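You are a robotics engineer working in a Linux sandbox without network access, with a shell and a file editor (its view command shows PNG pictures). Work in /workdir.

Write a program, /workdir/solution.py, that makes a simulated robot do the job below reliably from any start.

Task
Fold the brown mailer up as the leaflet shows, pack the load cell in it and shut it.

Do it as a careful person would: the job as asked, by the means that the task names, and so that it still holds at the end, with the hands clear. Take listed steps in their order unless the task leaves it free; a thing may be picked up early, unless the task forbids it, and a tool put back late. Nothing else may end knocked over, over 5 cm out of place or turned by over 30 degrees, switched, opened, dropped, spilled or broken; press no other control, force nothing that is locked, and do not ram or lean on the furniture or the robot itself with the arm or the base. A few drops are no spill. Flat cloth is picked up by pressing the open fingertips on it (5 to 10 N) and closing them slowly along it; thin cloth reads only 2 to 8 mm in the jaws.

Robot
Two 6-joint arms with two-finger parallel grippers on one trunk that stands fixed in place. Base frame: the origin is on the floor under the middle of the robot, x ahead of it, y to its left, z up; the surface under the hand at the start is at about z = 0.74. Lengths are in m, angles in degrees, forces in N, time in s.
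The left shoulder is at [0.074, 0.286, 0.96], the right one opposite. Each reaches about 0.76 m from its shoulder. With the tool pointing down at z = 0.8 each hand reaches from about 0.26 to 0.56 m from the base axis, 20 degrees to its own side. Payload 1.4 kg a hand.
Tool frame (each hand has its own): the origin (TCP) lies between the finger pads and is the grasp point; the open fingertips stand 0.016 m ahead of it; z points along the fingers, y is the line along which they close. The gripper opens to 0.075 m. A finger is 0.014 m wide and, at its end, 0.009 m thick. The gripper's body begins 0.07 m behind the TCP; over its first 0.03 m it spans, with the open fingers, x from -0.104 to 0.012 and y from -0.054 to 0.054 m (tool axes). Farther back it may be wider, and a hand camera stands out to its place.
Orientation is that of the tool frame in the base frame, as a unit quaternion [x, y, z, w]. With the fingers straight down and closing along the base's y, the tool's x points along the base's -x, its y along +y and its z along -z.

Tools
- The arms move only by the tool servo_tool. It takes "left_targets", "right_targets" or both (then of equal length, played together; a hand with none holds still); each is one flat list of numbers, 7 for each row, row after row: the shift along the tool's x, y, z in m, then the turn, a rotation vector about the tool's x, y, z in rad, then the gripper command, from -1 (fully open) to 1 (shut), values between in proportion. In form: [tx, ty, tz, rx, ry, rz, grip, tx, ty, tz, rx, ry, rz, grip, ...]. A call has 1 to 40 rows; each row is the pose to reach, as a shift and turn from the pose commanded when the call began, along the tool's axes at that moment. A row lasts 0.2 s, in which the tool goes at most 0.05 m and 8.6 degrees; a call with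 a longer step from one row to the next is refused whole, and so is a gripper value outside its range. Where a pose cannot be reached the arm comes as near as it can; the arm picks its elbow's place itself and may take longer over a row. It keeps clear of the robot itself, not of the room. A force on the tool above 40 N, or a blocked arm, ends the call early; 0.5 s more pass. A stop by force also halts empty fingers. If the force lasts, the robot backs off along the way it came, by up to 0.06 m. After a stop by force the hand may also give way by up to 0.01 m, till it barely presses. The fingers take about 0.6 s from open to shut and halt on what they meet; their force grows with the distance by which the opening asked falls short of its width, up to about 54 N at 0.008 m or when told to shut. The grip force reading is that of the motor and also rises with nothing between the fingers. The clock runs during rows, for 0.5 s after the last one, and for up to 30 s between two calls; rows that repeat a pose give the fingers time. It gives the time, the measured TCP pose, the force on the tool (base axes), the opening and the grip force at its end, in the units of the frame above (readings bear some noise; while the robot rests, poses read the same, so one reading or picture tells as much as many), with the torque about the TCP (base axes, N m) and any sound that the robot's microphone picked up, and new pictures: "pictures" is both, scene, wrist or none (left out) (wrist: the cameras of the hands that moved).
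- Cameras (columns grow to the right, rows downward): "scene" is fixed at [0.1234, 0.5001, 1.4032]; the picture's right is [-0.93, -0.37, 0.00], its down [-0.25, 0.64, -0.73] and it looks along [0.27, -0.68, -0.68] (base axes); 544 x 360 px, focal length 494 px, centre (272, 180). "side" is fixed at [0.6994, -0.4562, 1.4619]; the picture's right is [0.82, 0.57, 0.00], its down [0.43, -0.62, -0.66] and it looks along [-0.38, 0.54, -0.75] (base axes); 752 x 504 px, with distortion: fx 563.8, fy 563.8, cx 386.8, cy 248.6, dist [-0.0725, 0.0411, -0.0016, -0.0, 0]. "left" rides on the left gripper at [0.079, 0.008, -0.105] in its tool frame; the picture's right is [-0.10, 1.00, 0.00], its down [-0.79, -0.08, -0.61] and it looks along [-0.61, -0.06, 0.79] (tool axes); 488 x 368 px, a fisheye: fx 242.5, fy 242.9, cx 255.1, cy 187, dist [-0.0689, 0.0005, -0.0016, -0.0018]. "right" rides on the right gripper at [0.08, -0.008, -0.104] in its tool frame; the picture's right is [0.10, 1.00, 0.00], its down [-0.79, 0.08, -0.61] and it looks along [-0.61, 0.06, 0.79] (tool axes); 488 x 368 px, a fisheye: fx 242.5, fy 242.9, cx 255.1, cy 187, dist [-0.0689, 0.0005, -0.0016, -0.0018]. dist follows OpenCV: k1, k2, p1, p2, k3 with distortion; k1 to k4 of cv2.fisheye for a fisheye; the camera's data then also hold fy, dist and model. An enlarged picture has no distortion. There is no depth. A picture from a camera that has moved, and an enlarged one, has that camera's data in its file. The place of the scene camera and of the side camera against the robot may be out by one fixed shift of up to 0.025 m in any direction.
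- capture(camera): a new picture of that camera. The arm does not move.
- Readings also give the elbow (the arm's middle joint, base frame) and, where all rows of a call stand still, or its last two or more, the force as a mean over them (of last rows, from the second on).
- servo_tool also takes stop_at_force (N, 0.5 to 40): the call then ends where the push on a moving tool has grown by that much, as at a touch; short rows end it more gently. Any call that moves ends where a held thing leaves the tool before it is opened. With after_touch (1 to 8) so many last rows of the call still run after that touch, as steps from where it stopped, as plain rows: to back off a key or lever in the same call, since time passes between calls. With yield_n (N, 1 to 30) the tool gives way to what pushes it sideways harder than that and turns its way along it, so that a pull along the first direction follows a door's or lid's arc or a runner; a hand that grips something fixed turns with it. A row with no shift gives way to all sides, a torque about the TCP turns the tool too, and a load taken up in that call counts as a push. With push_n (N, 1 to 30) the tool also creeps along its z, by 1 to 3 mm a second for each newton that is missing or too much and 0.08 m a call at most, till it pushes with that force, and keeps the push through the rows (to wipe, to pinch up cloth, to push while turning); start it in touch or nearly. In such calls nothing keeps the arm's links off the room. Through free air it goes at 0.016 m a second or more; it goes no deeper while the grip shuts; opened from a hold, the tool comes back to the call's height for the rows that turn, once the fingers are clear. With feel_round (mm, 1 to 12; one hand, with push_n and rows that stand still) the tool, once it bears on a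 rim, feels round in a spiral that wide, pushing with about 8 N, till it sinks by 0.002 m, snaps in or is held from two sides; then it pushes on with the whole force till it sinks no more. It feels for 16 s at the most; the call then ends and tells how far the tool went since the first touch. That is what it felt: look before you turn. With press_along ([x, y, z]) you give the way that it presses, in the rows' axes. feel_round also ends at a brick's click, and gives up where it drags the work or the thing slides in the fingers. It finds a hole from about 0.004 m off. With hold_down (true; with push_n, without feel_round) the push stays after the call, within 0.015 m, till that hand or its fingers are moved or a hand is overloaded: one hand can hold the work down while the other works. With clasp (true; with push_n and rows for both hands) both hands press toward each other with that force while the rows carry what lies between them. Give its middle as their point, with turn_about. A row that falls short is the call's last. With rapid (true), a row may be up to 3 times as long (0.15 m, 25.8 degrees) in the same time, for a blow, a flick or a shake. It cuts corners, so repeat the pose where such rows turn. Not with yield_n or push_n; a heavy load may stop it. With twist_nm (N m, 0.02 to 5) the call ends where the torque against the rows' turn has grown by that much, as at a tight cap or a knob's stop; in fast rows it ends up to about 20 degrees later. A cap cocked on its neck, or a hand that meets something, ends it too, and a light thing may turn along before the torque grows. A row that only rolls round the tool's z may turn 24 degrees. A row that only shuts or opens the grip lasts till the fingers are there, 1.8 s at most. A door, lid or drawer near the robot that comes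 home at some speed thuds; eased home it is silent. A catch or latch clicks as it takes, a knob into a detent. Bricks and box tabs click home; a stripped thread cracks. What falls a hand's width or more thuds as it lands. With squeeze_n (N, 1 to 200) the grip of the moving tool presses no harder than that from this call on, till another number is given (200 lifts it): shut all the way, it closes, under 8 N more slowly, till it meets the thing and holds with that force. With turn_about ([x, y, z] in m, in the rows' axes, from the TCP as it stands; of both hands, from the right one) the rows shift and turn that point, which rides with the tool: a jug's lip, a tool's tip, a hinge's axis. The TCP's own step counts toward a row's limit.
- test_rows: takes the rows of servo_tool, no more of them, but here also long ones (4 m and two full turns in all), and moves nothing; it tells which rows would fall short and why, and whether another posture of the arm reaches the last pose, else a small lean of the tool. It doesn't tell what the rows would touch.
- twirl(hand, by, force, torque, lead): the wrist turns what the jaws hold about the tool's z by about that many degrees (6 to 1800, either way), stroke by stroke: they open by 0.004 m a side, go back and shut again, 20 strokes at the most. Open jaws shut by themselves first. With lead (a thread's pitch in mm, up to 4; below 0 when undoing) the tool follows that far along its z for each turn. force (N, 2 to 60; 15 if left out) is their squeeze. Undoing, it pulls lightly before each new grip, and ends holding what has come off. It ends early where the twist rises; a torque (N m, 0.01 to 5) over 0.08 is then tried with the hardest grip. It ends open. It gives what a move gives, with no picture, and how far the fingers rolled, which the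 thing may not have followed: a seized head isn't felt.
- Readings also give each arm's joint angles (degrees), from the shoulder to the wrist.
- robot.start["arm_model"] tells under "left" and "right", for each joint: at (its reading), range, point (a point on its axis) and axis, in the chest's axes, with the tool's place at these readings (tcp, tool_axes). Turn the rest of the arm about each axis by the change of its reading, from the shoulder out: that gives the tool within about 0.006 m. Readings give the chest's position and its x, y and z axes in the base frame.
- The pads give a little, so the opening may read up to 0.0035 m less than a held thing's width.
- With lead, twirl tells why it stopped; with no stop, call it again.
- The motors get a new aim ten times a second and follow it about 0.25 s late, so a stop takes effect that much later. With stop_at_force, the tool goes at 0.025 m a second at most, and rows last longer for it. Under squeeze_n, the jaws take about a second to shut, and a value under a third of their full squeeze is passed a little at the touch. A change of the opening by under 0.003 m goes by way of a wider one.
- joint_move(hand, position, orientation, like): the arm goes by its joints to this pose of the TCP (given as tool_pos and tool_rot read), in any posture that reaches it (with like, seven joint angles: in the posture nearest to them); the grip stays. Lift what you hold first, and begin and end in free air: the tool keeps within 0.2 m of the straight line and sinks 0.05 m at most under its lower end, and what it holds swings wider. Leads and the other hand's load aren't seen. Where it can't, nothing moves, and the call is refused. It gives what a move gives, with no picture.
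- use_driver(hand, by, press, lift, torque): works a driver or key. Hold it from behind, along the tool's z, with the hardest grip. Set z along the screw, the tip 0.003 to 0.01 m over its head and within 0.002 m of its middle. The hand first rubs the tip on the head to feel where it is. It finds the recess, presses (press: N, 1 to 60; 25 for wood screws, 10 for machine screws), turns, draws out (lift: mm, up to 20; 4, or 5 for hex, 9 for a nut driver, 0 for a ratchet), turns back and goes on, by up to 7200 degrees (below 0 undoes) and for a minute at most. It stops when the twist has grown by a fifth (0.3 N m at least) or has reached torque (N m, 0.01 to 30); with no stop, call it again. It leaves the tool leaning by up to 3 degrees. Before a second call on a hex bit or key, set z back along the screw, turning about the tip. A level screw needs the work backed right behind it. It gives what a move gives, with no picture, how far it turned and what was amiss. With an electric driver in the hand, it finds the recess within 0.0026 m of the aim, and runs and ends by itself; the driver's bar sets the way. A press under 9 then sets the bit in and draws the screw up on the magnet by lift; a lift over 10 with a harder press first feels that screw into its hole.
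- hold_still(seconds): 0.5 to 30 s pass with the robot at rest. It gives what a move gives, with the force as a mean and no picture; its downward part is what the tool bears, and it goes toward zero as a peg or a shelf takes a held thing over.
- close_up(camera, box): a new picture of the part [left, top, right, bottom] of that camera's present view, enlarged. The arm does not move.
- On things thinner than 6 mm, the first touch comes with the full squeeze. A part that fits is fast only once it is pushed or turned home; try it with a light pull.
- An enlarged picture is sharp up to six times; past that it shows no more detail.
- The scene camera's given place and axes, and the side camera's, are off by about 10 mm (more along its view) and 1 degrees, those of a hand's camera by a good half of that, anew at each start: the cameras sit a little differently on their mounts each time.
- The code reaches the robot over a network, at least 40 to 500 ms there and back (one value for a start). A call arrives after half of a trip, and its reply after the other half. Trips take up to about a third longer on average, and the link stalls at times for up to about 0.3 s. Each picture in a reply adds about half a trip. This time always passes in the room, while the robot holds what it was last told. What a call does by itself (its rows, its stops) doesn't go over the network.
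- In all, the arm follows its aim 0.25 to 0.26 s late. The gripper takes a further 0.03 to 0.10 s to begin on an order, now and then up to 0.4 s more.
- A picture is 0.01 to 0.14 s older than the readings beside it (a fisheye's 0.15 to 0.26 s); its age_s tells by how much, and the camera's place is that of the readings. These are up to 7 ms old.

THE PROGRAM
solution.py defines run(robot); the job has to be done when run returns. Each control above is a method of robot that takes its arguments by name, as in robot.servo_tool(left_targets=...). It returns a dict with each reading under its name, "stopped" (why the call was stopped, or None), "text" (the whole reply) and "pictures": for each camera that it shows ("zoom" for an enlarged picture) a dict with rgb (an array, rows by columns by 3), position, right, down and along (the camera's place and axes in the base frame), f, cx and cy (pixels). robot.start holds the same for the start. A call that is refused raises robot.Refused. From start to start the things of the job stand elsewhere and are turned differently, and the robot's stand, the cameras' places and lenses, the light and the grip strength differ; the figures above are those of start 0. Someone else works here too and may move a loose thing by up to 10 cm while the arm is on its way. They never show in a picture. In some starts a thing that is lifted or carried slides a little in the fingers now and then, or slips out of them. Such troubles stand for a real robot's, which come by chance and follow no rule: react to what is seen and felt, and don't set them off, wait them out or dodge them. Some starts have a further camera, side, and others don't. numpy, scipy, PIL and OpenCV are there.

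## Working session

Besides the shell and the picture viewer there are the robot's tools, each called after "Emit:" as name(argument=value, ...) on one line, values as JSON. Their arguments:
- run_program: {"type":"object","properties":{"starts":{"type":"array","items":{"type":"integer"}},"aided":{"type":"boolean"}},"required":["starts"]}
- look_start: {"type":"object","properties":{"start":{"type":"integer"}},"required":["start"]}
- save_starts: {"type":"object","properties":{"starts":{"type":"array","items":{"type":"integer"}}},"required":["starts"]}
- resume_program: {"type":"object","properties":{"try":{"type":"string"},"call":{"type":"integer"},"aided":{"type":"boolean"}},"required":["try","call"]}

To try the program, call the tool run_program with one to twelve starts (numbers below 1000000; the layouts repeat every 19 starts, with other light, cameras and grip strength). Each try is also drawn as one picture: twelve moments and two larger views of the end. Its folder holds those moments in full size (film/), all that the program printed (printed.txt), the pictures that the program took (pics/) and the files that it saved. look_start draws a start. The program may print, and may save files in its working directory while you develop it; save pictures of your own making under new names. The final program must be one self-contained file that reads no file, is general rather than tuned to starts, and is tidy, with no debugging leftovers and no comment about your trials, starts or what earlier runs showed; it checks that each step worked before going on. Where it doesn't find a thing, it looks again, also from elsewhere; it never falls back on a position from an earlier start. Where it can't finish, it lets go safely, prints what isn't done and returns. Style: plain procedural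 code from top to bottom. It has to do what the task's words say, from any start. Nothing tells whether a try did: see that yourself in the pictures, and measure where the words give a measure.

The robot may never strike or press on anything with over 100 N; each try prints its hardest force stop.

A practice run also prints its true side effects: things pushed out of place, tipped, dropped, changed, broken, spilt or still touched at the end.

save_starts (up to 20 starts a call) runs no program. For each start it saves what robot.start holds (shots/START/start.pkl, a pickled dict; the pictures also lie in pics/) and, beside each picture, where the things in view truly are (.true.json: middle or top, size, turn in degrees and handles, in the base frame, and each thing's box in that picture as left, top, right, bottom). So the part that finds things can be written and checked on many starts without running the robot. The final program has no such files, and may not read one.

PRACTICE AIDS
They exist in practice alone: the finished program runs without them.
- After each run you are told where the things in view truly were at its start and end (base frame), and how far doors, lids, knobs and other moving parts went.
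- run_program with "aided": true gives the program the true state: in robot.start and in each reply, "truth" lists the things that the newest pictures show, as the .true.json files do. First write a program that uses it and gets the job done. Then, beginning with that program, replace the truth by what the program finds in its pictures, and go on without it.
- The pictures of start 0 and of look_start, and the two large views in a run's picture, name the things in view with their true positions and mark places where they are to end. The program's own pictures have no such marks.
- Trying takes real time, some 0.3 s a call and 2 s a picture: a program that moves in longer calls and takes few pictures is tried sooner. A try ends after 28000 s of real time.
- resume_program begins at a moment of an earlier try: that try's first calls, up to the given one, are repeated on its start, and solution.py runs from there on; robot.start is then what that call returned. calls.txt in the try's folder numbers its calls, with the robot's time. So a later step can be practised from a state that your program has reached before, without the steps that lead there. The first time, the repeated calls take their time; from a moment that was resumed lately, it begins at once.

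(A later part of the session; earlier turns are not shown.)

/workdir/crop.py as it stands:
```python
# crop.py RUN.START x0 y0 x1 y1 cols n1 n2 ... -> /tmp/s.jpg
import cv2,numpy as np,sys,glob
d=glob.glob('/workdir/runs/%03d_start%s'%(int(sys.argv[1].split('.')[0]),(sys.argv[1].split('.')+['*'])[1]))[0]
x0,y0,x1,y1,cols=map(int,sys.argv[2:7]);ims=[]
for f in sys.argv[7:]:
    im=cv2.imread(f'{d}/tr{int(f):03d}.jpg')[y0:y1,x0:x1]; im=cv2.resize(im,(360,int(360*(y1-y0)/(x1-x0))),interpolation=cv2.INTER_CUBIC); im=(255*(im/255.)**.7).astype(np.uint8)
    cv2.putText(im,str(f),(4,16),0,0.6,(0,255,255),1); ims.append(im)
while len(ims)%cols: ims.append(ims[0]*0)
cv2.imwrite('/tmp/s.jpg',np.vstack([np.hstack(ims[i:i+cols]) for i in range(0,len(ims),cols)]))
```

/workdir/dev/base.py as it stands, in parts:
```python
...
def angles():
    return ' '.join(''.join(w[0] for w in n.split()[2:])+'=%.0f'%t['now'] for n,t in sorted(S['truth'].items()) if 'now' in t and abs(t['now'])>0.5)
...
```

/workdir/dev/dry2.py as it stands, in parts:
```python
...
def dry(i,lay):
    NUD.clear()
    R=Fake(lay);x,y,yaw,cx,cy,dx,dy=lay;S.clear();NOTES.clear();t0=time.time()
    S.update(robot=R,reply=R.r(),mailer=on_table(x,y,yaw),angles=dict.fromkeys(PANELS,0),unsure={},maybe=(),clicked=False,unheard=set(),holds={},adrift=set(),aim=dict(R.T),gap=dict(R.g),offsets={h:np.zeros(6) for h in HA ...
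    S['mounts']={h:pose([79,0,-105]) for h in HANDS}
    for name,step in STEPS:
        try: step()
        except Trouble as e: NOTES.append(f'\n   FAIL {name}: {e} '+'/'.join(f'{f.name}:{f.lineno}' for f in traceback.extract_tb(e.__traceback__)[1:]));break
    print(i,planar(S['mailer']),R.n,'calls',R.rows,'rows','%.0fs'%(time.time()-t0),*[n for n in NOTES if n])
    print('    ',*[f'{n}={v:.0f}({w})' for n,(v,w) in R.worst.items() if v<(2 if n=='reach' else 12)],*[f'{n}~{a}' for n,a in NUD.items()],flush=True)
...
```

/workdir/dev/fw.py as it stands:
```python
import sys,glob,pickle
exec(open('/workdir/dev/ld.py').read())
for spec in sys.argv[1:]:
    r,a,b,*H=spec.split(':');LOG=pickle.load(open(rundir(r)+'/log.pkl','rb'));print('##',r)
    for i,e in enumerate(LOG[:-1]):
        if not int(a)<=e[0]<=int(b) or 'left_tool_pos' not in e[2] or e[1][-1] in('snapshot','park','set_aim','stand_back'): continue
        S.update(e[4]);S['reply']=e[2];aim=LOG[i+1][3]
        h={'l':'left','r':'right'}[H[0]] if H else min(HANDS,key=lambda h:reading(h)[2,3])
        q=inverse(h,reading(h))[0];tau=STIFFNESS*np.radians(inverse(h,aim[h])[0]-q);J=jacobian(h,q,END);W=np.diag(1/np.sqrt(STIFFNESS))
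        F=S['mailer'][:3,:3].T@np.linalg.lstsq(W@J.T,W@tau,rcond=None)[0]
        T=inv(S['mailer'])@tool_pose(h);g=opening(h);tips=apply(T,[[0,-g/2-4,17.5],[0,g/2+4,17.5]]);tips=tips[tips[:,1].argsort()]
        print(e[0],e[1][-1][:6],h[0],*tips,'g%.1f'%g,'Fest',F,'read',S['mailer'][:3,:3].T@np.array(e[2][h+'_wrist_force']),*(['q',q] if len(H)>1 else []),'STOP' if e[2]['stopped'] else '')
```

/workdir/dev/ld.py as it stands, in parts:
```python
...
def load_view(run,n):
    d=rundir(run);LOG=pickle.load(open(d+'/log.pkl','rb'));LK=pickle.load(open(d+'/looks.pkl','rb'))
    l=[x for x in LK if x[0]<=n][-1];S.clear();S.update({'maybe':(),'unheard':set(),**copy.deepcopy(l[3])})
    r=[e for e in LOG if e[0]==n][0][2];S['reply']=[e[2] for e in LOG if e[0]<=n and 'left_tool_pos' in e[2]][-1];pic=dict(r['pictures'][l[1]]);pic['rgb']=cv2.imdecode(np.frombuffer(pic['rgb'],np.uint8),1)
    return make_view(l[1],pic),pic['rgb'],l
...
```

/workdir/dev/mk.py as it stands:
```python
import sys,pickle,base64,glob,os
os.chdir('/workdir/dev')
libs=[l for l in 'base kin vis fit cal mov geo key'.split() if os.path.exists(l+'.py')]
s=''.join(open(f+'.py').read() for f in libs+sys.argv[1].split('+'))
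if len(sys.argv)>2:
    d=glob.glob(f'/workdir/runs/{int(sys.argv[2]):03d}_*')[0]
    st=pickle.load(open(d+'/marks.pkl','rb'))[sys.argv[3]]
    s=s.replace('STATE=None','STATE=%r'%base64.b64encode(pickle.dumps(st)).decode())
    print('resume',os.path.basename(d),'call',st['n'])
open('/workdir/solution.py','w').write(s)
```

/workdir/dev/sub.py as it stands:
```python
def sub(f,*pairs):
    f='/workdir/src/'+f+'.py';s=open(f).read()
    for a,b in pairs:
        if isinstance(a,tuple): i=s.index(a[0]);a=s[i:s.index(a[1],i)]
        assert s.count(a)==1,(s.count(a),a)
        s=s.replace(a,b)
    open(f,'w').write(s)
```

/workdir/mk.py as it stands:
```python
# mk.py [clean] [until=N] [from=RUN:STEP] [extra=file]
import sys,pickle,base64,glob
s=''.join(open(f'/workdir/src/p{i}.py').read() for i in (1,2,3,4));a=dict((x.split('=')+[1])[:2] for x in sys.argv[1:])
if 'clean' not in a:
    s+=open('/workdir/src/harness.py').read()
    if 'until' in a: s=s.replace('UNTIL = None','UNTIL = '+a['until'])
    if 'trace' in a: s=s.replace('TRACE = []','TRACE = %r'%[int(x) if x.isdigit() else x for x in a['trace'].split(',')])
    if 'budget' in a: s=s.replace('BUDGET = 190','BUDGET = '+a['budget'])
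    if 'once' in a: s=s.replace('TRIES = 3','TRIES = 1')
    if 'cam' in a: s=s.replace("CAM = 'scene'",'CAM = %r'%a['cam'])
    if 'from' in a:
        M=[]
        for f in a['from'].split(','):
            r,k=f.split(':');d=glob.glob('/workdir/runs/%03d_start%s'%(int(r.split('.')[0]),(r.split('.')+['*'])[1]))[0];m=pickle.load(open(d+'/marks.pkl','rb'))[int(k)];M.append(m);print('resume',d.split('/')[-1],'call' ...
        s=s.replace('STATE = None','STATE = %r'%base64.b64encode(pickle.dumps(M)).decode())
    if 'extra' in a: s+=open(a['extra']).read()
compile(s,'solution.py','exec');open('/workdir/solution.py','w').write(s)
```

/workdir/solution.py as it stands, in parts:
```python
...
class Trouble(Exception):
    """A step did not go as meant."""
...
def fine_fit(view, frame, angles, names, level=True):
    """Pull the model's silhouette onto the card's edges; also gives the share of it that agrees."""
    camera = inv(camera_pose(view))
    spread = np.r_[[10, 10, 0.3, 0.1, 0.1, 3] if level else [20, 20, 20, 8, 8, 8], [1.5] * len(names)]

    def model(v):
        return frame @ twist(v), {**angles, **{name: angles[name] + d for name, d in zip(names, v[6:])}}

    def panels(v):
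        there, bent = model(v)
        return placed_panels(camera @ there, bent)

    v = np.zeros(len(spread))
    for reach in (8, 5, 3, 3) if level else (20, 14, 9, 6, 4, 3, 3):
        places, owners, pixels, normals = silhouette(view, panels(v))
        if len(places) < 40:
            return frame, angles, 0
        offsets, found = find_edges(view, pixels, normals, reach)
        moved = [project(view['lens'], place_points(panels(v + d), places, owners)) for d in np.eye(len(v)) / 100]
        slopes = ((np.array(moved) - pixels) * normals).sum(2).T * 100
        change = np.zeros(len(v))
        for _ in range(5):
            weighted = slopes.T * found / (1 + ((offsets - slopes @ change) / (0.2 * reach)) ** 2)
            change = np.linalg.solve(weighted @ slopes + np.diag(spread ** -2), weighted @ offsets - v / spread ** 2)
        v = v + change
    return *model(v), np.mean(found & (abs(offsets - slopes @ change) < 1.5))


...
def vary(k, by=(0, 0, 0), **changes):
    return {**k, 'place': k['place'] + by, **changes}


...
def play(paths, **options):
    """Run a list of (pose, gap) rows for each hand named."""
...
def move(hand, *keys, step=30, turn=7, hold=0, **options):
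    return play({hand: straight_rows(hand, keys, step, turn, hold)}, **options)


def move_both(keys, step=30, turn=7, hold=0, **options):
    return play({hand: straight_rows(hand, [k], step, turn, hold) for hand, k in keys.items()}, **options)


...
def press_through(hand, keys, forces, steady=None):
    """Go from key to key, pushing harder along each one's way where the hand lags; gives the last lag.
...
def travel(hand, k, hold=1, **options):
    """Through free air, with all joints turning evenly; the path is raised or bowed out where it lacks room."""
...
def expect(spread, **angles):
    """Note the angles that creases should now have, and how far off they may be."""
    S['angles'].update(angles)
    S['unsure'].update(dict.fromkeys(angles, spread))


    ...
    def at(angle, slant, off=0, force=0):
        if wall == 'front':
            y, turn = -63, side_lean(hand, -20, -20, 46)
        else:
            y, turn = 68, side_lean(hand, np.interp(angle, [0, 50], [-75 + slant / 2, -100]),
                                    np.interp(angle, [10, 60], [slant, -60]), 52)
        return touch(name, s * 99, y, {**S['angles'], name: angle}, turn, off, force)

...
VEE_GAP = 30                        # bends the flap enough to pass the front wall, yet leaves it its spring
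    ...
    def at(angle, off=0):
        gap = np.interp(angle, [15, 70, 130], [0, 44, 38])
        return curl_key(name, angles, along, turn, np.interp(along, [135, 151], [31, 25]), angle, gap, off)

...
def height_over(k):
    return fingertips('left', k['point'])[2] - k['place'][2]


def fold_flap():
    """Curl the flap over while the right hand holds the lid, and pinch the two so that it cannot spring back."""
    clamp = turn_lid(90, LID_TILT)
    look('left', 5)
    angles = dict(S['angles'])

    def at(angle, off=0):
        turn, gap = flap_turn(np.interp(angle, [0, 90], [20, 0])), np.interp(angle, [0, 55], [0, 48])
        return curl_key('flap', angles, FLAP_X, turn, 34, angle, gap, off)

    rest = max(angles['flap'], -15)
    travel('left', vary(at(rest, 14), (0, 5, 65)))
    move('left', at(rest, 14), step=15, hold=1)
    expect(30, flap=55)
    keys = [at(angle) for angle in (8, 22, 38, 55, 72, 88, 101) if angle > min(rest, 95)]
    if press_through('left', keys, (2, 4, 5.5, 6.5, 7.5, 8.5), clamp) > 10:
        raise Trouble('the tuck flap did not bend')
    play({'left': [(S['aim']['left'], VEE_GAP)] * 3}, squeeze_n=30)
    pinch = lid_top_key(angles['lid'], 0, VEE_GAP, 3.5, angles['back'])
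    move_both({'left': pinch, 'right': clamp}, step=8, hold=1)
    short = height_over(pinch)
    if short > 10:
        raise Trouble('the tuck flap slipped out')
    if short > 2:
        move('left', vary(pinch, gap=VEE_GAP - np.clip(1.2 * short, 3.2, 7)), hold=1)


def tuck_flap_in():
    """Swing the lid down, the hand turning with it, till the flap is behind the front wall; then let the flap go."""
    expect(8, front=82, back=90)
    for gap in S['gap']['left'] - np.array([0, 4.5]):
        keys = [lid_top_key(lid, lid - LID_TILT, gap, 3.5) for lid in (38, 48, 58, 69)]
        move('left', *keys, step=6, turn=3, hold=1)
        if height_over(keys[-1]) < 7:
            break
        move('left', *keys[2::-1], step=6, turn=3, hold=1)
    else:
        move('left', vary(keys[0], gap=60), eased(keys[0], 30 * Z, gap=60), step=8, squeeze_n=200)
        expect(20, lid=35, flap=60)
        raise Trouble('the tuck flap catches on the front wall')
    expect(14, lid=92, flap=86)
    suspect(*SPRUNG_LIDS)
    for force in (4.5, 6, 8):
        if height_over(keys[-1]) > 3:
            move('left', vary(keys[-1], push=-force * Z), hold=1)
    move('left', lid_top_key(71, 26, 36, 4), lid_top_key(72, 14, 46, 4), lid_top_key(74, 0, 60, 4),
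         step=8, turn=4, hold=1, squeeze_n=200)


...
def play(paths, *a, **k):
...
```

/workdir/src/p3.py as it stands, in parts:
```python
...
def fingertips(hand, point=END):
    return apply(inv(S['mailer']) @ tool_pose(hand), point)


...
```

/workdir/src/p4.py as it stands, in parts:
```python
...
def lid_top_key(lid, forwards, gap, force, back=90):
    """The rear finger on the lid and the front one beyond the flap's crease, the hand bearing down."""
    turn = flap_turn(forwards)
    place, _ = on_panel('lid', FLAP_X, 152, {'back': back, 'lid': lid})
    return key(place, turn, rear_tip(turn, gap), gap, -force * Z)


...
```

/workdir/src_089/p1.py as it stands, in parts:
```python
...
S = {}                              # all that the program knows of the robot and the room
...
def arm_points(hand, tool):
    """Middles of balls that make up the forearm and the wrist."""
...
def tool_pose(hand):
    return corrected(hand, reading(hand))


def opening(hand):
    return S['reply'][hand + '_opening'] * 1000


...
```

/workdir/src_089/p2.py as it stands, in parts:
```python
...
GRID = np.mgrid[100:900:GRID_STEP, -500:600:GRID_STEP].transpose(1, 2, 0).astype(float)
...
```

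```bash
cd /workdir; python3 dev/fw.py 90.49:444:474:l 90.49:504:528:l; python3 - <<'E'
import pickle
L=pickle.load(open('/workdir/runs/090_start49/log.pkl','rb'))
for e in L:
    if 452<=e[0]<=474 or 505<=e[0]<=526:
        if 'left_opening' in e[2]: print(e[0],e[1][-1],e[2]['left_opening'],e[2]['left_grip_force'],e[2]['right_opening'],e[2]['stopped'],end=' | ')
E
python3 crop.py 90.49 150 20 450 260 4 464 466 468 474 525 527 628 630
```

```text
## 90.49
444 fold_f l [  4.  13. 231.] [  4.  21. 234.] g0.2 Fest [ 1.  0. -0.] read [-1. -2. -2.] 
445 fold_f l [  6.   9. 170.] [  6.  17. 173.] g0.2 Fest [ 1.  0. -1.] read [-2. -1.  1.] 
446 press_ l [  7. -10. 156.] [  7.   3. 160.] g6.1 Fest [ 0. -2. -0.] read [-1. -3. -0.] 
447 press_ l [  7. -14. 156.] [  7.  12. 163.] g18.9 Fest [ 1. -1. -2.] read [-1. -1.  0.] 
448 press_ l [  8. -16. 153.] [  8.  24. 162.] g32.5 Fest [ 1. -1. -4.] read [-1.  1.  4.] 
449 press_ l [  8. -19. 150.] [  8.  21. 159.] g32.5 Fest [ 1. -1. -5.] read [-0. -0.  3.] 
450 press_ l [  8. -21. 149.] [  8.  18. 157.] g32.4 Fest [ 1. -2. -6.] read [-1.  1.  5.] 
451 press_ l [  8. -31. 136.] [  7.  24. 142.] g47.8 Fest [ 1.  0. -6.] read [-1. -2.  4.] 
452 press_ l [  8. -32. 125.] [  7.  24. 129.] g47.8 Fest [ 1.  1. -6.] read [-1. -4.  5.] 
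453 press_ l [  7. -30. 116.] [  7.  27. 117.] g48.4 Fest [ 1.  2. -5.] read [-1. -5.  3.] 
454 press_ l [  7. -23. 109.] [  7.  33. 109.] g48.4 Fest [ 1.  3. -4.] read [ 0. -1.  6.] 
455 fold_f l [  6. -20. 108.] [  6.  18. 108.] g30.3 Fest [ 1.  4. -4.] read [-1. -4.  4.] 
456 fold_f l [  8. -24. 107.] [  8.  14. 106.] g30.2 Fest [ 1.  1. -4.] read [-1.  1.  4.] 
457 leave_ l [  9. -23. 107.] [  9.  16. 106.] g30.4 Fest [ 1.  0. -4.] read [-1.  1.  4.] 
458 leave_ l [  9. -22. 107.] [  9.  16. 107.] g30.4 Fest [ 1.  0. -4.] read [0. 1. 4.] 
459 leave_ l [  9. -24. 107.] [  9.  14. 106.] g30.5 Fest [ 1.  1. -4.] read [-1.  0.  4.] 
460 leave_ l [  9. -24. 107.] [  9.  14. 106.] g30.5 Fest [ 1.  1. -4.] read [-1. -0.  4.] 
461 leave_ l [  9. -24. 107.] [  9.  14. 106.] g30.5 Fest [ 1.  1. -4.] read [-1.  1.  6.] 
463 tuck_f l [ 10. -22. 105.] [ 10.  26. 105.] g40.1 Fest [ 0. -0. -3.] read [2. 5. 4.] 
465 tuck_f l [ 14. -41.  55.] [14. -6. 87.] g40.1 Fest [ 1.  3. -8.] read [-1. -1.  6.] 
467 tuck_f l [ 12. -27.  93.] [ 12.  20. 103.] g40.1 Fest [-0. -1. -3.] read [-0. -1.  1.] 
469 tuck_f l [ 14. -41.  56.] [14. -5. 88.] g40.0 Fest [ 2.  4. -9.] read [-1.  0.  6.] 
471 tuck_f l [ 11. -25.  93.] [ 11.  22. 103.] g40.0 Fest [-0. -1. -2.] read [-2. -7.  2.] 
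473 tuck_f l [ 13. -42. 117.] [ 13.  25. 128.] g59.9 Fest [-1. -1.  3.] read [ 2.  6. -0.] 
## 90.49
504 turn_l l [ -48. -100.  104.] [-88. -32. 130.] g75.0 Fest [-1. -1.  2.] read [ 0.  1. -0.] 
507 fold_f l [ 12. -20. 207.] [ 12.  35. 212.] g47.5 Fest [ 0. -0. -0.] read [-0. -1.  0.] 
508 fold_f l [ 11. -24. 144.] [ 11.  32. 149.] g47.5 Fest [ 0. -0. -1.] read [ 0. -1.  0.] 
509 press_ l [ 10. -26. 123.] [  9.  30. 127.] g47.5 Fest [ 0.  0. -1.] read [-0. -0.  1.] 
510 press_ l [ 10. -24. 116.] [ 10.  31. 117.] g47.6 Fest [ 0.  1. -2.] read [-0. -3.  1.] 
511 press_ l [ 10. -22. 110.] [ 10.  34. 110.] g47.6 Fest [ 0.  1. -2.] read [-0. -5.  2.] 
512 fold_f l [ 11. -15. 113.] [ 11.  24. 113.] g30.6 Fest [ 1.  2. -3.] read [-1. -3.  4.] 
513 fold_f l [ 11. -16. 113.] [ 10.  23. 112.] g30.6 Fest [ 1.  0. -6.] read [-0. -2.  6.] 
514 fold_f l [ 13. -12. 118.] [ 13.  22. 118.] g26.2 Fest [ 1.  1. -8.] read [1. 4. 3.] STOP
517 fold_f l [ 12. -10. 116.] [ 12.  21. 116.] g23.2 Fest [ 1.  0. -7.] read [0. 1. 6.] 
518 leave_ l [ 12. -10. 116.] [ 12.  21. 116.] g23.2 Fest [ 1.  0. -7.] read [-1. -0.  8.] 
519 leave_ l [ 12. -11. 115.] [ 12.  21. 115.] g23.6 Fest [ 1.  0. -7.] read [-1.  0.  5.] 
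520 leave_ l [ 12. -11. 114.] [ 12.  20. 114.] g23.4 Fest [ 1.  0. -7.] read [ 0. -1.  5.] 
521 leave_ l [ 12. -12. 114.] [ 12.  20. 114.] g23.4 Fest [ 1.  0. -7.] read [-0. -0.  6.] 
522 leave_ l [ 12. -12. 114.] [ 12.  20. 114.] g23.4 Fest [ 1.  0. -6.] read [-1.  0.  5.] 
524 tuck_f l [ 10. -41.  52.] [ 10. -17.  72.] g23.3 Fest [ 1.  3. -6.] read [-1. -1.  6.] 
526 tuck_f l [  7. -80.  65.] [  7. -12.  64.] g59.9 Fest [ 0. -1. -1.] read [ 0. -1.  1.] 
528 shut_l l [  7. -83.  55.] [  7. -15.  54.] g59.9 Fest [  1.  -1. -11.] read [-1. -5.  9.] 
452 press_through 0.0478 0.3 0.0032 None | 453 press_through 0.0484 0.5 0.0032 None | 454 press_through 0.0484 1.1 0.0032 None | 455 fold_flap 0.0303 1.4 0.0032 None | 456 fold_flap 0.0302 1.1 0.0032 None | 457 leave_wing 0.0304 1.4 0.0031 None | 458 leave_wing 0.0304 1.6 0.0123 None | 459 leave_wing 0.0305 2.3 0.0525 None | 460 leave_wing 0.0305 2.5 0.0525 None | 461 leave_wing 0.0305 2.2 0.0525 None | 462 park 0.0305 1.9 0.0749 None | 463 tuck_flap_in 0.0401 21.5 0.0749 None | 465 tuck_flap_in 0.0401 20.9 0.0749 None | 467 tuck_flap_in 0.0401 20.6 0.0749 None | 469 tuck_flap_in 0.04 27.1 0.0749 None | 471 tuck_flap_in 0.04 27.4 0.0749 None | 473 tuck_flap_in 0.0599 0.1 0.0749 None | 505 snapshot 0.075 0.1 0.0028 None | 507 fold_flap 0.0475 0.0 0.0028 None | 508 fold_flap 0.0475 0.1 0.0028 None | 509 press_through 0.0475 0.4 0.0028 None | 510 press_through 0.0476 0.1 0.0028 None | 511 press_through 0.0476 1.1 0.0028 None | 512 fold_flap 0.0306 1.2 0.0028 None | 513 fold_flap 0.0306 1.1 0.0028 None | 514 fold_flap 0.0262 0.5 0.0028 stopped in row 2 (left hand): the held thing left the tool; the commanded pose is now the measured one | 515 set_aim 0.0236 2.1 0.0028 None | 516 set_aim 0.0232 1.1 0.0028 None | 517 fold_flap 0.0232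 1.5 0.0028 None | 518 leave_wing 0.0232 1.7 0.0028 None | 519 leave_wing 0.0236 0.3 0.012 None | 520 leave_wing 0.0234 1.7 0.052 None | 521 leave_wing 0.0234 1.2 0.052 None | 522 leave_wing 0.0234 1.7 0.052 None | 523 park 0.0235 2.1 0.0749 None | 524 tuck_flap_in 0.0233 0.0 0.0749 None | 526 tuck_flap_in 0.0599 0.4 0.0749 None | 
```

View /tmp/s.jpg

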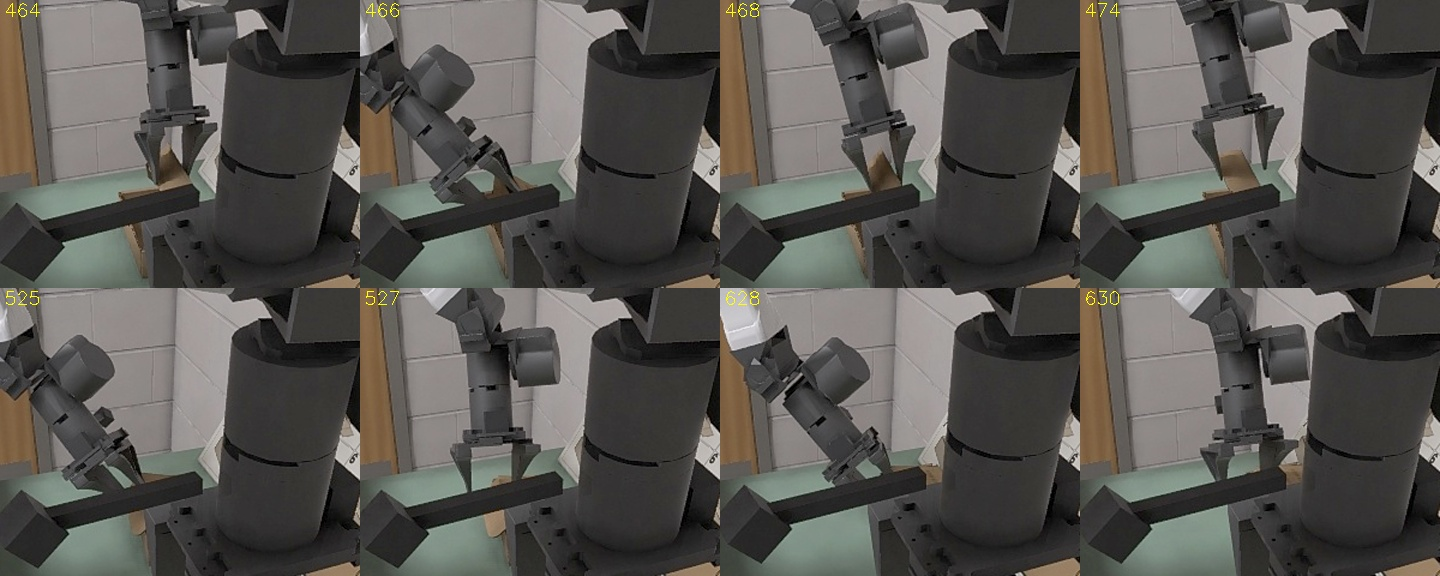

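```bash
cd /workdir; cat runs/08[6-9]_start*/out.txt runs/090*/out.txt | grep '^>>' | sed 's/^>> [0-9]* //; s/row [0-9]*/row N/; s/[0-9.]* N/F N/' | cut -c1-120 | sort | uniq -c | sort -rn | head -30; grep -h "stopped" runs/089*/out.txt runs/090*/out.txt | grep -v "left the tool" | cut -c1-150 | head -20; for d in runs/089* runs/090*; do echo -n "$(basename $d):"; grep -E "^== (3|4|5|6) " $d/out.txt | sed 's/.*call \([0-9]*\).*/\1/' | tr '\n' ' '; echo -n "| "; done
```

```text
     37 Trying to shut the lid: the lid does not stay shut.
     24 Trying to shut the lid: the left hand missed the front wall.
     12 Trying to roll the right side wall over: the right inner wall did not come down.
     12 Trying to raise the front wall: stopped in rowF N (left hand): the force on the tool passed its limit at 40 N (the readi
     10 Trying to raise the back wall: no hand reaches the front wall.
      6 Trying to roll the side walls over: the left inner wall did not come down.
      5 Trying to turn the mailer to face the robot: the mailer does not come to its place.
      5 Trying to square the front wall: the box is not square and shut.
      5 Trying to roll the side walls over: the right inner wall did not come down.
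      2 Trying to square the front wall: the lid does not stay shut.
      2 Trying to roll the right side wall over: the mailer cannot be made out.
      2 Trying to raise the front wall: stopped in rowF N (right hand): the force on the tool passed its limit at 40 N (the read
      2 Trying to pack the load cell: the load cell is not in sight.
      1 Trying to turn the mailer to face the robot: the left hand missed the front wall.
      1 Trying to square the front wall: the mailer cannot be made out.
      1 Trying to shut the lid: the tuck flap catches on the front wall.
      1 Trying to shut the lid: the mailer cannot be made out.
      1 Trying to shut the lid: stopped in rowF N (right hand): the arm was blocked; the commanded pose is now the measured one.
      1 Trying to roll the side walls over: the mailer cannot be made out.
      1 Trying to roll the right side wall over: the left hand missed the front wall.
      1 Trying to raise the right side wall: the mailer cannot be made out.
      1 Trying to raise the front wall: the front wall does not come up.
      1 Trying to pack the load cell: the load cell slipped out.
  ! 119 ['lever_wall'] stopped stopped in row 2 (left hand): the force on the tool passed its limit at 40 N (the readings are from after the 
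>> 121 Trying to raise the front wall: stopped in row 2 (left hand): the force on the tool passed its limit at 40 N (the readings are from after the s
  ! 112 ['lever_wall'] stopped stopped in row 2 (left hand): the force on the tool passed its limit at 40 N (the readings are from after the 
>> 114 Trying to raise the front wall: stopped in row 2 (left hand): the force on the tool passed its limit at 40 N (the readings are from after the s
  ! 72 ['lever_wall'] stopped stopped in row 4 (left hand): the force on the tool passed its limit at 40 N (the readings are from after the 
>> 74 Trying to raise the front wall: stopped in row 4 (left hand): the force on the tool passed its limit at 40 N (the readings are from after the st
  ! 63 ['wedge_edge'] stopped stopped in row 3 (left hand): the force on the tool passed its limit at 40 N (the readings are from after the 
>> 65 Trying to raise the front wall: stopped in row 3 (left hand): the force on the tool passed its limit at 40 N (the readings are from after the st
  ! 99 ['lever_wall'] stopped stopped in row 1 (left hand): the force on the tool passed its limit at 40 N (the readings are from after the 
>> 101 Trying to raise the front wall: stopped in row 1 (left hand): the force on the tool passed its limit at 40 N (the readings are from after the s
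  ! 93 ['lever_wall'] stopped stopped in row 3 (right hand): the force on the tool passed its limit at 40 N (the readings are from after the
>> 95 Trying to raise the front wall: stopped in row 3 (right hand): the force on the tool passed its limit at 40 N (the readings are from after the s
  ! 79 ['wedge_edge'] stopped stopped in row 1 (left hand): the force on the tool passed its limit at 40 N (the readings are from after the 
>> 81 Trying to raise the front wall: stopped in row 1 (left hand): the force on the tool passed its limit at 40 N (the readings are from after the st
  ! 51 ['wedge_edge'] stopped stopped in row 2 (left hand): the force on the tool passed its limit at 40 N (the readings are from after the 
>> 53 Trying to raise the front wall: stopped in row 2 (left hand): the force on the tool passed its limit at 40 N (the readings are from after the st
  ! 66 ['wedge_edge'] stopped stopped in row 3 (left hand): the force on the tool passed its limit at 40 N (the readings are from after the 
>> 68 Trying to raise the front wall: stopped in row 3 (left hand): the force on the tool passed its limit at 40 N (the readings are from after the st
  ! 113 ['lever_wall'] stopped stopped in row 4 (left hand): the force on the tool passed its limit at 40 N (the readings are from after the 
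>> 115 Trying to raise the front wall: stopped in row 4 (left hand): the force on the tool passed its limit at 40 N (the readings are from after the s
089_start30:55 98 137 163 | 089_start32:43 86 138 164 | 089_start33:66 166 244 257 | 089_start34:55 122 174 200 | 089_start35:55 100 139 152 | 089_start36:43 93 142 155 | 089_start37:55 131 184 210 | 089_start38:55 112 151 177 | 089_start39:55 114 153 179 | 089_start41:63 111 164 190 | 089_start44:55 97 146 191 | 089_start47:55 98 160 186 | 090_start49:55 89 141 167 | 090_start51:43 134 186 199 | 090_start53:55 98 137 150 | 
```

```bash
cd /workdir; cat > dev/pinch.py <<'E'
import sys,re
exec(open('/workdir/dev/ld.py').read())
for b in sys.argv[1:]:
  for d in sorted(glob.glob(f'runs/{b}_start*'),key=lambda d:int(d.split('start')[1])):
    LOG=pickle.load(open(d+'/log.pkl','rb'));txt=open(d+'/out.txt').read().split('\n')
    L={int(l.split()[0]):l for l in txt if re.match(r' *\d+ (fold_flap|tuck_flap_in)',l)}
    ts=[e for e in LOG if e[1] and e[1][-1]=='tuck_flap_in' and 'left_tool_pos' in e[2]]
    if not ts: continue
    e=[x for x in LOG if x[1] and x[1][-1]=='fold_flap' and 'left_tool_pos' in x[2] and x[0]<ts[0][0]][-1];S.update(e[4]);S['reply']=e[2];g=round(opening('left'))
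    lk=[l for l in txt if ' look ' in l and int(l.split()[0])<e[0]][-1];a={k:float(v) for k,v in re.findall(r'(\w+)=(-?\d+)/',lk)}
    p=lid_top_key(a['lid'],0,g,3.5,a['back']);err=fingertips('left',p['point'])-p['place']
    f=lambda n:re.findall(r'(?:flap|lid)=(-?\d+)',L.get(n+1,''))
    t=ts[0];S.update(t[4]);S['reply']=t[2];k=lid_top_key(69,41,g,3.5);e2=fingertips('left',k['point'])-k['place']
    print(d[5:],g,'lid %.0f back %.0f'%(a['lid'],a['back']),'pinch err',np.round(err,1).tolist(),f(e[0]),'tuck err',np.round(e2,1).tolist(),f(t[0]))
E
python3 dev/pinch.py 088 089 | tr -d "'"
```

```text
088_start21 28 lid 26 back 92 pinch err [-3.4, -2.2, -1.7] [118, 26] tuck err [-2.9, -8.9, -8.8] [105, 75]
088_start22 28 lid 23 back 93 pinch err [-4.1, -5.5, -2.6] [123, 26] tuck err [-4.9, -8.8, -11.1] [118, 77]
088_start23 28 lid 24 back 93 pinch err [-4.1, -3.5, -2.1] [120, 26] tuck err [-2.9, -5.7, -5.3] []
088_start24 28 lid 23 back 94 pinch err [-2.4, -3.2, -0.4] [117, 27] tuck err [-3.1, -10.8, -10.9] [107, 78]
088_start26 28 lid 23 back 93 pinch err [-3.2, 1.8, 8.2] [-3, 23] tuck err [-4.4, 10.4, 32.8] [12]
088_start27 28 lid 23 back 92 pinch err [-3.7, -2.4, -1.6] [117, 26] tuck err [-6.5, -8.6, -9.3] []
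088_start29 28 lid 26 back 91 pinch err [-3.7, -4.1, -1.6] [118, 28] tuck err [-4.5, -8.2, -10.6] [107, 77]
088_start31 28 lid 22 back 92 pinch err [-3.2, -7.1, -1.6] [118, 27] tuck err [-4.8, 2.8, 19.2] [69, 15]
089_start32 31 lid 22 back 95 pinch err [0.3, -3.8, 5.0] [99, 27] tuck err [3.2, -3.5, -2.7] [96, 72]
089_start33 31 lid 29 back 87 pinch err [-3.2, -11.0, -1.8] [114, 28] tuck err [-0.0, -2.6, -1.7] [107, 70]
089_start34 32 lid 24 back 91 pinch err [-2.8, -9.0, 0.5] [103, 28] tuck err [2.8, 6.7, 12.0] [87, 62]
089_start35 31 lid 23 back 93 pinch err [-3.3, -6.2, -1.8] [115, 26] tuck err [-0.4, -5.8, -4.5] [106, 72]
089_start36 31 lid 29 back 89 pinch err [-2.9, -5.3, -1.1] [111, 27] tuck err [-2.1, -8.7, -8.1] [98, 75]
089_start37 31 lid 25 back 92 pinch err [-2.4, -5.3, 1.5] [107, 26] tuck err [-1.1, -7.6, -6.3] [95, 74]
089_start39 31 lid 26 back 91 pinch err [-4.7, -3.8, -2.2] [117, 26] tuck err [-0.8, -2.9, 0.8] []
089_start41 31 lid 25 back 91 pinch err [-2.8, -7.6, -2.4] [117, 26] tuck err [-2.4, -7.3, -8.2] [117, 74]
089_start44 31 lid 17 back 94 pinch err [-3.7, -10.9, -0.8] [111, 27] tuck err [-3.5, -6.9, -3.8] [111, 71]
089_start47 31 lid 25 back 93 pinch err [-3.6, -0.9, -0.4] [113, 27] tuck err [-1.6, -3.8, -2.8] [98, 72]
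```

```bash
cd /workdir; python3 - <<'E'
exec(open('dev/sub.py').read())
sub('p4',
(("    travel('left', vary(at(rest, 14), (0, 5, 65)))","def tuck_flap_in"),
'''    pinch = lid_top_key(angles['lid'], 0, VEE_GAP, 3.5, angles['back'])
    travel('left', vary(at(rest, 14), (0, 5, 65)))
    expect(30, flap=55)
    for last in (101, 107, 113):
        move('left', at(rest, 14), step=15, hold=1)
        keys = [at(angle) for angle in (8, 22, 38, 55, 72, 88, last) if angle > min(rest, 95)]
        forces = (2, 4) * int(rest < 30) + (5.5, 6.5, 7.5, 8.5)
        if press_through('left', keys, forces, clamp) > 10:
            raise Trouble('the tuck flap did not bend')
        play({'left': [(S['aim']['left'], VEE_GAP)] * 3}, squeeze_n=30)
        move_both({'left': pinch, 'right': clamp}, step=8, hold=1)
        if height_over(pinch) < 3.5:
            break
        rest = 54
    else:
        raise Trouble('the tuck flap slips out of the fingers')
    if height_over(pinch) > 0.3:
        move('left', vary(pinch, gap=VEE_GAP - 3.3), hold=1)


'''),
("    for _ in range(5):\n        try:\n            step()","    for _ in range(6):\n        try:\n            step()"),
)
E
python3 mk.py clean; awk 'length>120' solution.py | head; python3 -m pyflakes solution.py 2>/dev/null; time python3 dev/dry2.py 3 | cut -c1-400
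```

```text
    arms = [(tool, gap, arm_points(hand, tool)), (tool_pose(other), opening(other), arm_points(other, tool_pose(other)))]
    return GRID[(xs > area['near'] - 30) & (xs < area['far'] + 20)][:, (ys > area['tape'] - 190) & (ys < area['left'] + 30)]Traceback (most recent call last):
  File "/workdir/dev/dry2.py", line 92, in <module>
    for i in [int(a) for a in sys.argv[1:]] or L: dry(i,L[i])
                                                  ~~~^^^^^^^^
  File "/workdir/dev/dry2.py", line 87, in dry
    try: step()
         ~~~~^^
  File "p4", line 666, in close_sides
  File "p4", line 643, in close_side
TypeError: set.pop() takes no arguments (2 given)

real	0m30.123s
user	0m29.982s
sys	0m0.171s
```

```bash
cd /workdir; sed -i "s/unheard=set()/unheard={}/" dev/dry2.py; sed -i "s/'unheard':set()/'unheard':{}/" dev/ld.py; python3 - <<'E'
exec(open('dev/sub.py').read())
sub('p3',
("""    arms = [(tool, gap, arm_points(hand, tool)), (tool_pose(other), opening(other), arm_points(other, tool_pose(other)))]
""","""    there = tool_pose(other)
    arms = [(tool, gap, arm_points(hand, tool)), (there, opening(other), arm_points(other, there))]
"""),
("""    return GRID[(xs > area['near'] - 30) & (xs < area['far'] + 20)][:, (ys > area['tape'] - 190) & (ys < area['left'] + 30)]
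""","""    strip = GRID[(xs > area['near'] - 30) & (xs < area['far'] + 20)]
    return strip[:, (ys > area['tape'] - 190) & (ys < area['left'] + 30)]
"""))
E
python3 mk.py clean; (python3 dev/dry2.py 3 | cut -c1-600) & (python3 dev/dry2.py 14 | cut -c1-600); wait
```

```text
3 [415. 110. -89.] 318 calls 2307 rows 43s cell wedgel(15, 0, 0) lev lev gripl0/88 gripr0/61 gripr0/63 gripl0/63 cell
     neck=6(r:shut_lid/leave_wing:[765]) card=2(r:pack_cell/carry_cell:[74])
14 [403. 198. -89.] 328 calls 2343 rows 98s cell slide[313. 209. -67.] slide[290. 210. -67.] slide[317. 206. -67.] wedgel(45, 180, 28) lev lev gripl0/94 gripr0/62 gripl0/84 cell
     deck=-2(l:raise_back_wall/crease_back_wall/get_under_lid:[372]) neck=-5(r:shut_lid/leave_wing:[765]) leaflet=9(r:fold_ears/fold_ear:[450]) cell=-5(r:close_sides/close_side/seat_with_lid_drawn:[624]) card=1(r:pack_cell/carry_cell:[74]) l:lift_side:495~4 l:fold_wing:739~6 l:leave_wing:765~6
```

Emit:
run_program(starts=[57,58,59,60,61,62,63,64,65,66,67,71], aided=false)

```text
start 57: the program ran to its end; ended at 867 s after 430 calls; force stops 1, the hardest at 40 N; side effects: none; picture: runs/091_start57/film.png
truly, at the start (base frame, m): brown mailer middle [0.294, -0.034, 0.741], turned -102.0 degrees; load cell middle [0.368, -0.214, 0.758], turned 69.0 degrees; brown mailer inside top [0.298, -0.035, 0.743], turned -102.0 degrees; brown mailer left front ear middle [0.247, 0.067, 0.741], turned to -0.0 degrees (shut 90.0, open 0.0); brown mailer left outer wall middle [0.315, 0.062, 0.741], turned to -0.0 degrees (shut 90.0, open 0.0); brown mailer front wall middle [0.227, -0.019, 0.741], turned to 0.0 degrees (shut 90.0, open 0.0); brown mailer left wall top middle [0.321, 0.089, 0.741], turned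 to -0.0 degrees (shut 90.0, open 0.0); brown mailer left inner wall middle [0.326, 0.116, 0.741], turned to -0.0 degrees (shut 90.0, open 0.0); brown mailer left back ear middle [0.378, 0.039, 0.741], turned to 0.0 degrees (shut 90.0, open 0.0); brown mailer back wall middle [0.361, -0.048, 0.741], turned to -0.0 degrees (shut 90.0, open 0.0); red cable nut middle [0.385, -0.477, 0.897], turned -90.0 degrees; brown mailer right inner wall middle [0.262, -0.183, 0.741], turned to -0.0 degrees (shut 90.0, open 0.0); cable bushing middle [0.385, -0.477, 0.881], turned -90.0 degrees; brown mailer right front ear middle [0.21, -0.106, 0.741], turned to -0.0 degrees (shut 90.0, open 0.0); blue head plate middle [0.385, -0.477, 0.869], turned -90.0 degrees; brown mailer right wall top middle [0.267, -0.157, 0.741], turned to -0.0 degrees (shut 90.0, open 0.0)
truly, at the end (base frame, m): brown mailer middle [0.451, 0.035, 0.741], turned -93.0 degrees; load cell middle [0.447, 0.036, 0.761], turned 130.0 degrees; brown mailer inside top [0.455, 0.035, 0.743], turned -93.0 degrees; red cable nut middle [0.385, -0.477, 0.897], turned -90.0 degrees; cable bushing middle [0.385, -0.477, 0.881], turned -90.0 degrees; blue head plate middle [0.385, -0.477, 0.869], turned -90.0 degrees; rubber middle [0.385, -0.477, 0.855], turned -90.0 degrees; neck disc middle [0.385, -0.477, 0.842], turned -90.0 degrees; rubber middle [0.385, -0.477, 0.83], turned -90.0 degrees; neck disc middle [0.385, -0.477, 0.817], turned -90.0 degrees; rubber middle [0.385, -0.477, 0.805], turned -90.0 degrees; neck disc middle [0.385, -0.477, 0.792], turned -90.0 degrees; rubber middle [0.385, -0.477, 0.78], turned -90.0 degrees; cracked rubber middle [0.415, -0.337, 0.748], turned -90.0 degrees; brown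 mailer left wall top middle [0.455, 0.105, 0.791], turned to 80.1 degrees (shut 90.0, open 0.0); brown mailer left front ear middle [0.429, 0.106, 0.765], turned to 89.3 degrees (shut 90.0, open 0.0)
truly, parts that move: brown mailer left front ear turns from 90 (shut) to 0 (open) degrees: -0 at the start, -0 to 137.2 on the way, 89.3 at the end; brown mailer left outer wall turns from 90 (shut) to 0 (open) degrees: -0 at the start, -0 to 90.6 on the way, 89.5 at the end; brown mailer front wall turns from 90 (shut) to 0 (open) degrees: 0 at the start, 0 to 111.3 on the way, 88.9 at the end; brown mailer left wall top turns from 90 (shut) to 0 (open) degrees: -0 at the start, -0 to 96.5 on the way, 80.1 at the end; brown mailer left inner wall turns from 90 (shut) to 0 (open) degrees: -0 at the start, -0 to 106.3 on the way, 98.9 at the end; brown mailer left back ear turns from 90 (shut) to 0 (open) degrees: 0 at the start, -1.8 to 155.7 on the way, 89.3 at the end; brown mailer back wall turns from 90 (shut) to 0 (open) degrees: -0 at the start, -0 to 135.8 on the way, 91.5 at the end; brown mailer right inner wall turns from 90 (shut) to 0 (open) degrees: -0 at the start, -0 to 106.9 on the way, 98.5 at the end
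Trying to raise the front wall: stopped in row 11 (right hand): the force on the tool passed its limit at 40 N (the readings are from after the stop); the commanded pose is now the measured one.
The mailer is folded, packed and shut.

start 58: the program ran to its end; ended at 1024 s after 503 calls; force stops 0; side effects: none; picture: runs/091_start58/film.png
truly, at the start (base frame, m): brown mailer middle [0.427, 0.062, 0.741], turned 29.0 degrees; load cell middle [0.379, -0.207, 0.758], turned -39.0 degrees; brown mailer inside top [0.425, 0.066, 0.743], turned 29.0 degrees; brown mailer left front ear middle [0.381, -0.039, 0.741], turned to -0.0 degrees (shut 90.0, open 0.0); brown mailer left lid wing middle [0.292, 0.143, 0.741], turned to 0.0 degrees (shut 90.0, open 0.0); brown mailer left back ear middle [0.317, 0.078, 0.741], turned to 0.0 degrees (shut 90.0, open 0.0); brown mailer left inner wall middle [0.293, -0.012, 0.741], turned to -0.0 degrees (shut 90.0, open 0.0); brown mailer lid middle [0.361, 0.181, 0.741], turned to -0.0 degrees (shut 90.0, open 0.0); brown mailer left wall top middle [0.316, 0.002, 0.741], turned to -0.0 degrees (shut 90.0, open 0.0); brown mailer back wall middle [0.393, 0.122, 0.741], turned to -0.0 degrees (shut 90.0, open 0.0); cracked rubber middle [0.515, -0.287, 0.748], turned -90.0 degrees; brown mailer left outer wall middle [0.341, 0.015, 0.741], turned to -0.0 degrees (shut 90.0, open 0.0); brown mailer tuck flap middle [0.331, 0.236, 0.741], turned to -0.0 degrees (shut 90.0, open 0.0); red cable nut middle [0.485, -0.427, 0.897], turned -90.0 degrees; cable bushing middle [0.485, -0.427, 0.881], turned -90.0 degrees; brown mailer front wall middle [0.459, 0.003, 0.741], turned to 0.0 degrees (shut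 90.0, open 0.0)
truly, at the end (base frame, m): brown mailer middle [0.434, 0.058, 0.741], turned -102.0 degrees; load cell middle [0.43, 0.064, 0.761], turned -14.0 degrees; brown mailer inside top [0.437, 0.057, 0.743], turned -102.0 degrees; red cable nut middle [0.485, -0.427, 0.897], turned -90.0 degrees; cable bushing middle [0.485, -0.427, 0.881], turned -90.0 degrees; blue head plate middle [0.485, -0.427, 0.869], turned -90.0 degrees; rubber middle [0.485, -0.427, 0.855], turned -90.0 degrees; neck disc middle [0.485, -0.427, 0.842], turned -90.0 degrees; rubber middle [0.485, -0.427, 0.83], turned -90.0 degrees; neck disc middle [0.485, -0.427, 0.817], turned -90.0 degrees; rubber middle [0.485, -0.427, 0.805], turned -90.0 degrees; neck disc middle [0.485, -0.427, 0.792], turned -90.0 degrees; rubber middle [0.485, -0.427, 0.78], turned -90.0 degrees; brown mailer left wall top middle [0.448, 0.127, 0.791], turned to 79.6 degrees (shut 90.0, open 0.0); brown mailer left front ear middle [0.421, 0.133, 0.766], turned to 89.3 degrees (shut 90.0, open 0.0); cracked rubber middle [0.515, -0.287, 0.748], turned -90.0 degrees
truly, parts that move: brown mailer left front ear turns from 90 (shut) to 0 (open) degrees: -0 at the start, -0 to 138.7 on the way, 89.3 at the end; brown mailer left lid wing turns from 90 (shut) to 0 (open) degrees: 0 at the start, -0.1 to 172 on the way, 97.8 at the end; brown mailer left back ear turns from 90 (shut) to 0 (open) degrees: 0 at the start, -2.5 to 155.5 on the way, 89.3 at the end; brown mailer left inner wall turns from 90 (shut) to 0 (open) degrees: -0 at the start, -0 to 110 on the way, 99.5 at the end; brown mailer lid turns from 90 (shut) to 0 (open) degrees: -0 at the start, -1.7 to 91.7 on the way, 91.7 at the end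; brown mailer left wall top turns from 90 (shut) to 0 (open) degrees: -0 at the start, -0 to 93.8 on the way, 79.6 at the end; brown mailer back wall turns from 90 (shut) to 0 (open) degrees: -0 at the start, -0 to 136.4 on the way, 91.5 at the end; brown mailer left outer wall turns from 90 (shut) to 0 (open) degrees: -0 at the start, -0 to 90.5 on the way, 89.5 at the end
Trying to shut the lid: the left wing did not fold.
The mailer is folded, packed and shut.

start 59: the program ran to its end; ended at 883 s after 426 calls; force stops 0; side effects: none; picture: runs/091_start59/film.png
truly, at the start (base frame, m): brown mailer middle [0.384, -0.074, 0.741], turned -60.0 degrees; load cell middle [0.345, -0.251, 0.758], turned -69.0 degrees; brown mailer inside top [0.388, -0.072, 0.743], turned -60.0 degrees; red cable nut middle [0.435, -0.477, 0.897], turned -90.0 degrees; cable bushing middle [0.435, -0.477, 0.881], turned -90.0 degrees; brown mailer right front ear middle [0.37, -0.184, 0.741], turned to -0.0 degrees (shut 90.0, open 0.0); blue head plate middle [0.435, -0.477, 0.869], turned -90.0 degrees; rubber middle [0.435, -0.477, 0.855], turned -90.0 degrees; neck disc middle [0.435, -0.477, 0.842], turned -90.0 degrees; rubber middle [0.435, -0.477, 0.83], turned -90.0 degrees; brown mailer front wall middle [0.325, -0.108, 0.741], turned to 0.0 degrees (shut 90.0, open 0.0); neck disc middle [0.435, -0.477, 0.817], turned -90.0 degrees; cracked rubber middle [0.465, -0.337, 0.748], turned -90.0 degrees; brown mailer right wall top middle [0.446, -0.184, 0.741], turned to -0.0 degrees (shut 90.0, open 0.0); brown mailer right outer wall middle [0.432, -0.16, 0.741], turned to -0.0 degrees (shut 90.0, open 0.0); brown mailer right inner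 wall middle [0.459, -0.207, 0.741], turned to -0.0 degrees (shut 90.0, open 0.0)
truly, at the end (base frame, m): brown mailer middle [0.423, 0.048, 0.741], turned -93.0 degrees; load cell middle [0.426, 0.052, 0.761], turned -1.0 degrees; brown mailer inside top [0.427, 0.047, 0.743], turned -93.0 degrees; red cable nut middle [0.435, -0.477, 0.897], turned -90.0 degrees; cable bushing middle [0.435, -0.477, 0.881], turned -90.0 degrees; blue head plate middle [0.435, -0.477, 0.869], turned -90.0 degrees; rubber middle [0.435, -0.477, 0.855], turned -90.0 degrees; neck disc middle [0.435, -0.477, 0.842], turned -90.0 degrees; rubber middle [0.435, -0.477, 0.83], turned -90.0 degrees; neck disc middle [0.435, -0.477, 0.817], turned -90.0 degrees; rubber middle [0.435, -0.477, 0.805], turned -90.0 degrees; neck disc middle [0.435, -0.477, 0.792], turned -90.0 degrees; rubber middle [0.435, -0.477, 0.78], turned -90.0 degrees; cracked rubber middle [0.465, -0.337, 0.748], turned -90.0 degrees; brown mailer left wall top middle [0.426, 0.118, 0.791], turned to 79.9 degrees (shut 90.0, open 0.0); brown mailer left front ear middle [0.401, 0.119, 0.765], turned to 89.3 degrees (shut 90.0, open 0.0)
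truly, parts that move: brown mailer right front ear turns from 90 (shut) to 0 (open) degrees: -0 at the start, -0.4 to 156.7 on the way, 89.3 at the end; brown mailer front wall turns from 90 (shut) to 0 (open) degrees: 0 at the start, 0 to 114.1 on the way, 88.9 at the end; brown mailer right wall top turns from 90 (shut) to 0 (open) degrees: -0 at the start, -0 to 98.6 on the way, 79.8 at the end; brown mailer right outer wall turns from 90 (shut) to 0 (open) degrees: -0 at the start, -0 to 90.6 on the way, 89.5 at the end; brown mailer right inner wall turns from 90 (shut) to 0 (open) degrees: -0 at the start, -0 to 109.1 on the way, 99.2 at the end; brown mailer left back ear turns from 90 (shut) to 0 (open) degrees: 0 at the start, -1 to 143.6 on the way, 89.3 at the end; brown mailer left lid wing turns from 90 (shut) to 0 (open) degrees: 0 at the start, 0 to 172 on the way, 96.7 at the end; brown mailer back wall turns from 90 (shut) to 0 (open) degrees: -0 at the start, -0 to 135 on the way, 91.5 at the end
The mailer is folded, packed and shut.

start 60: the program ran to its end; ended at 876 s after 426 calls; force stops 0; side effects: none; picture: runs/091_start60/film.png
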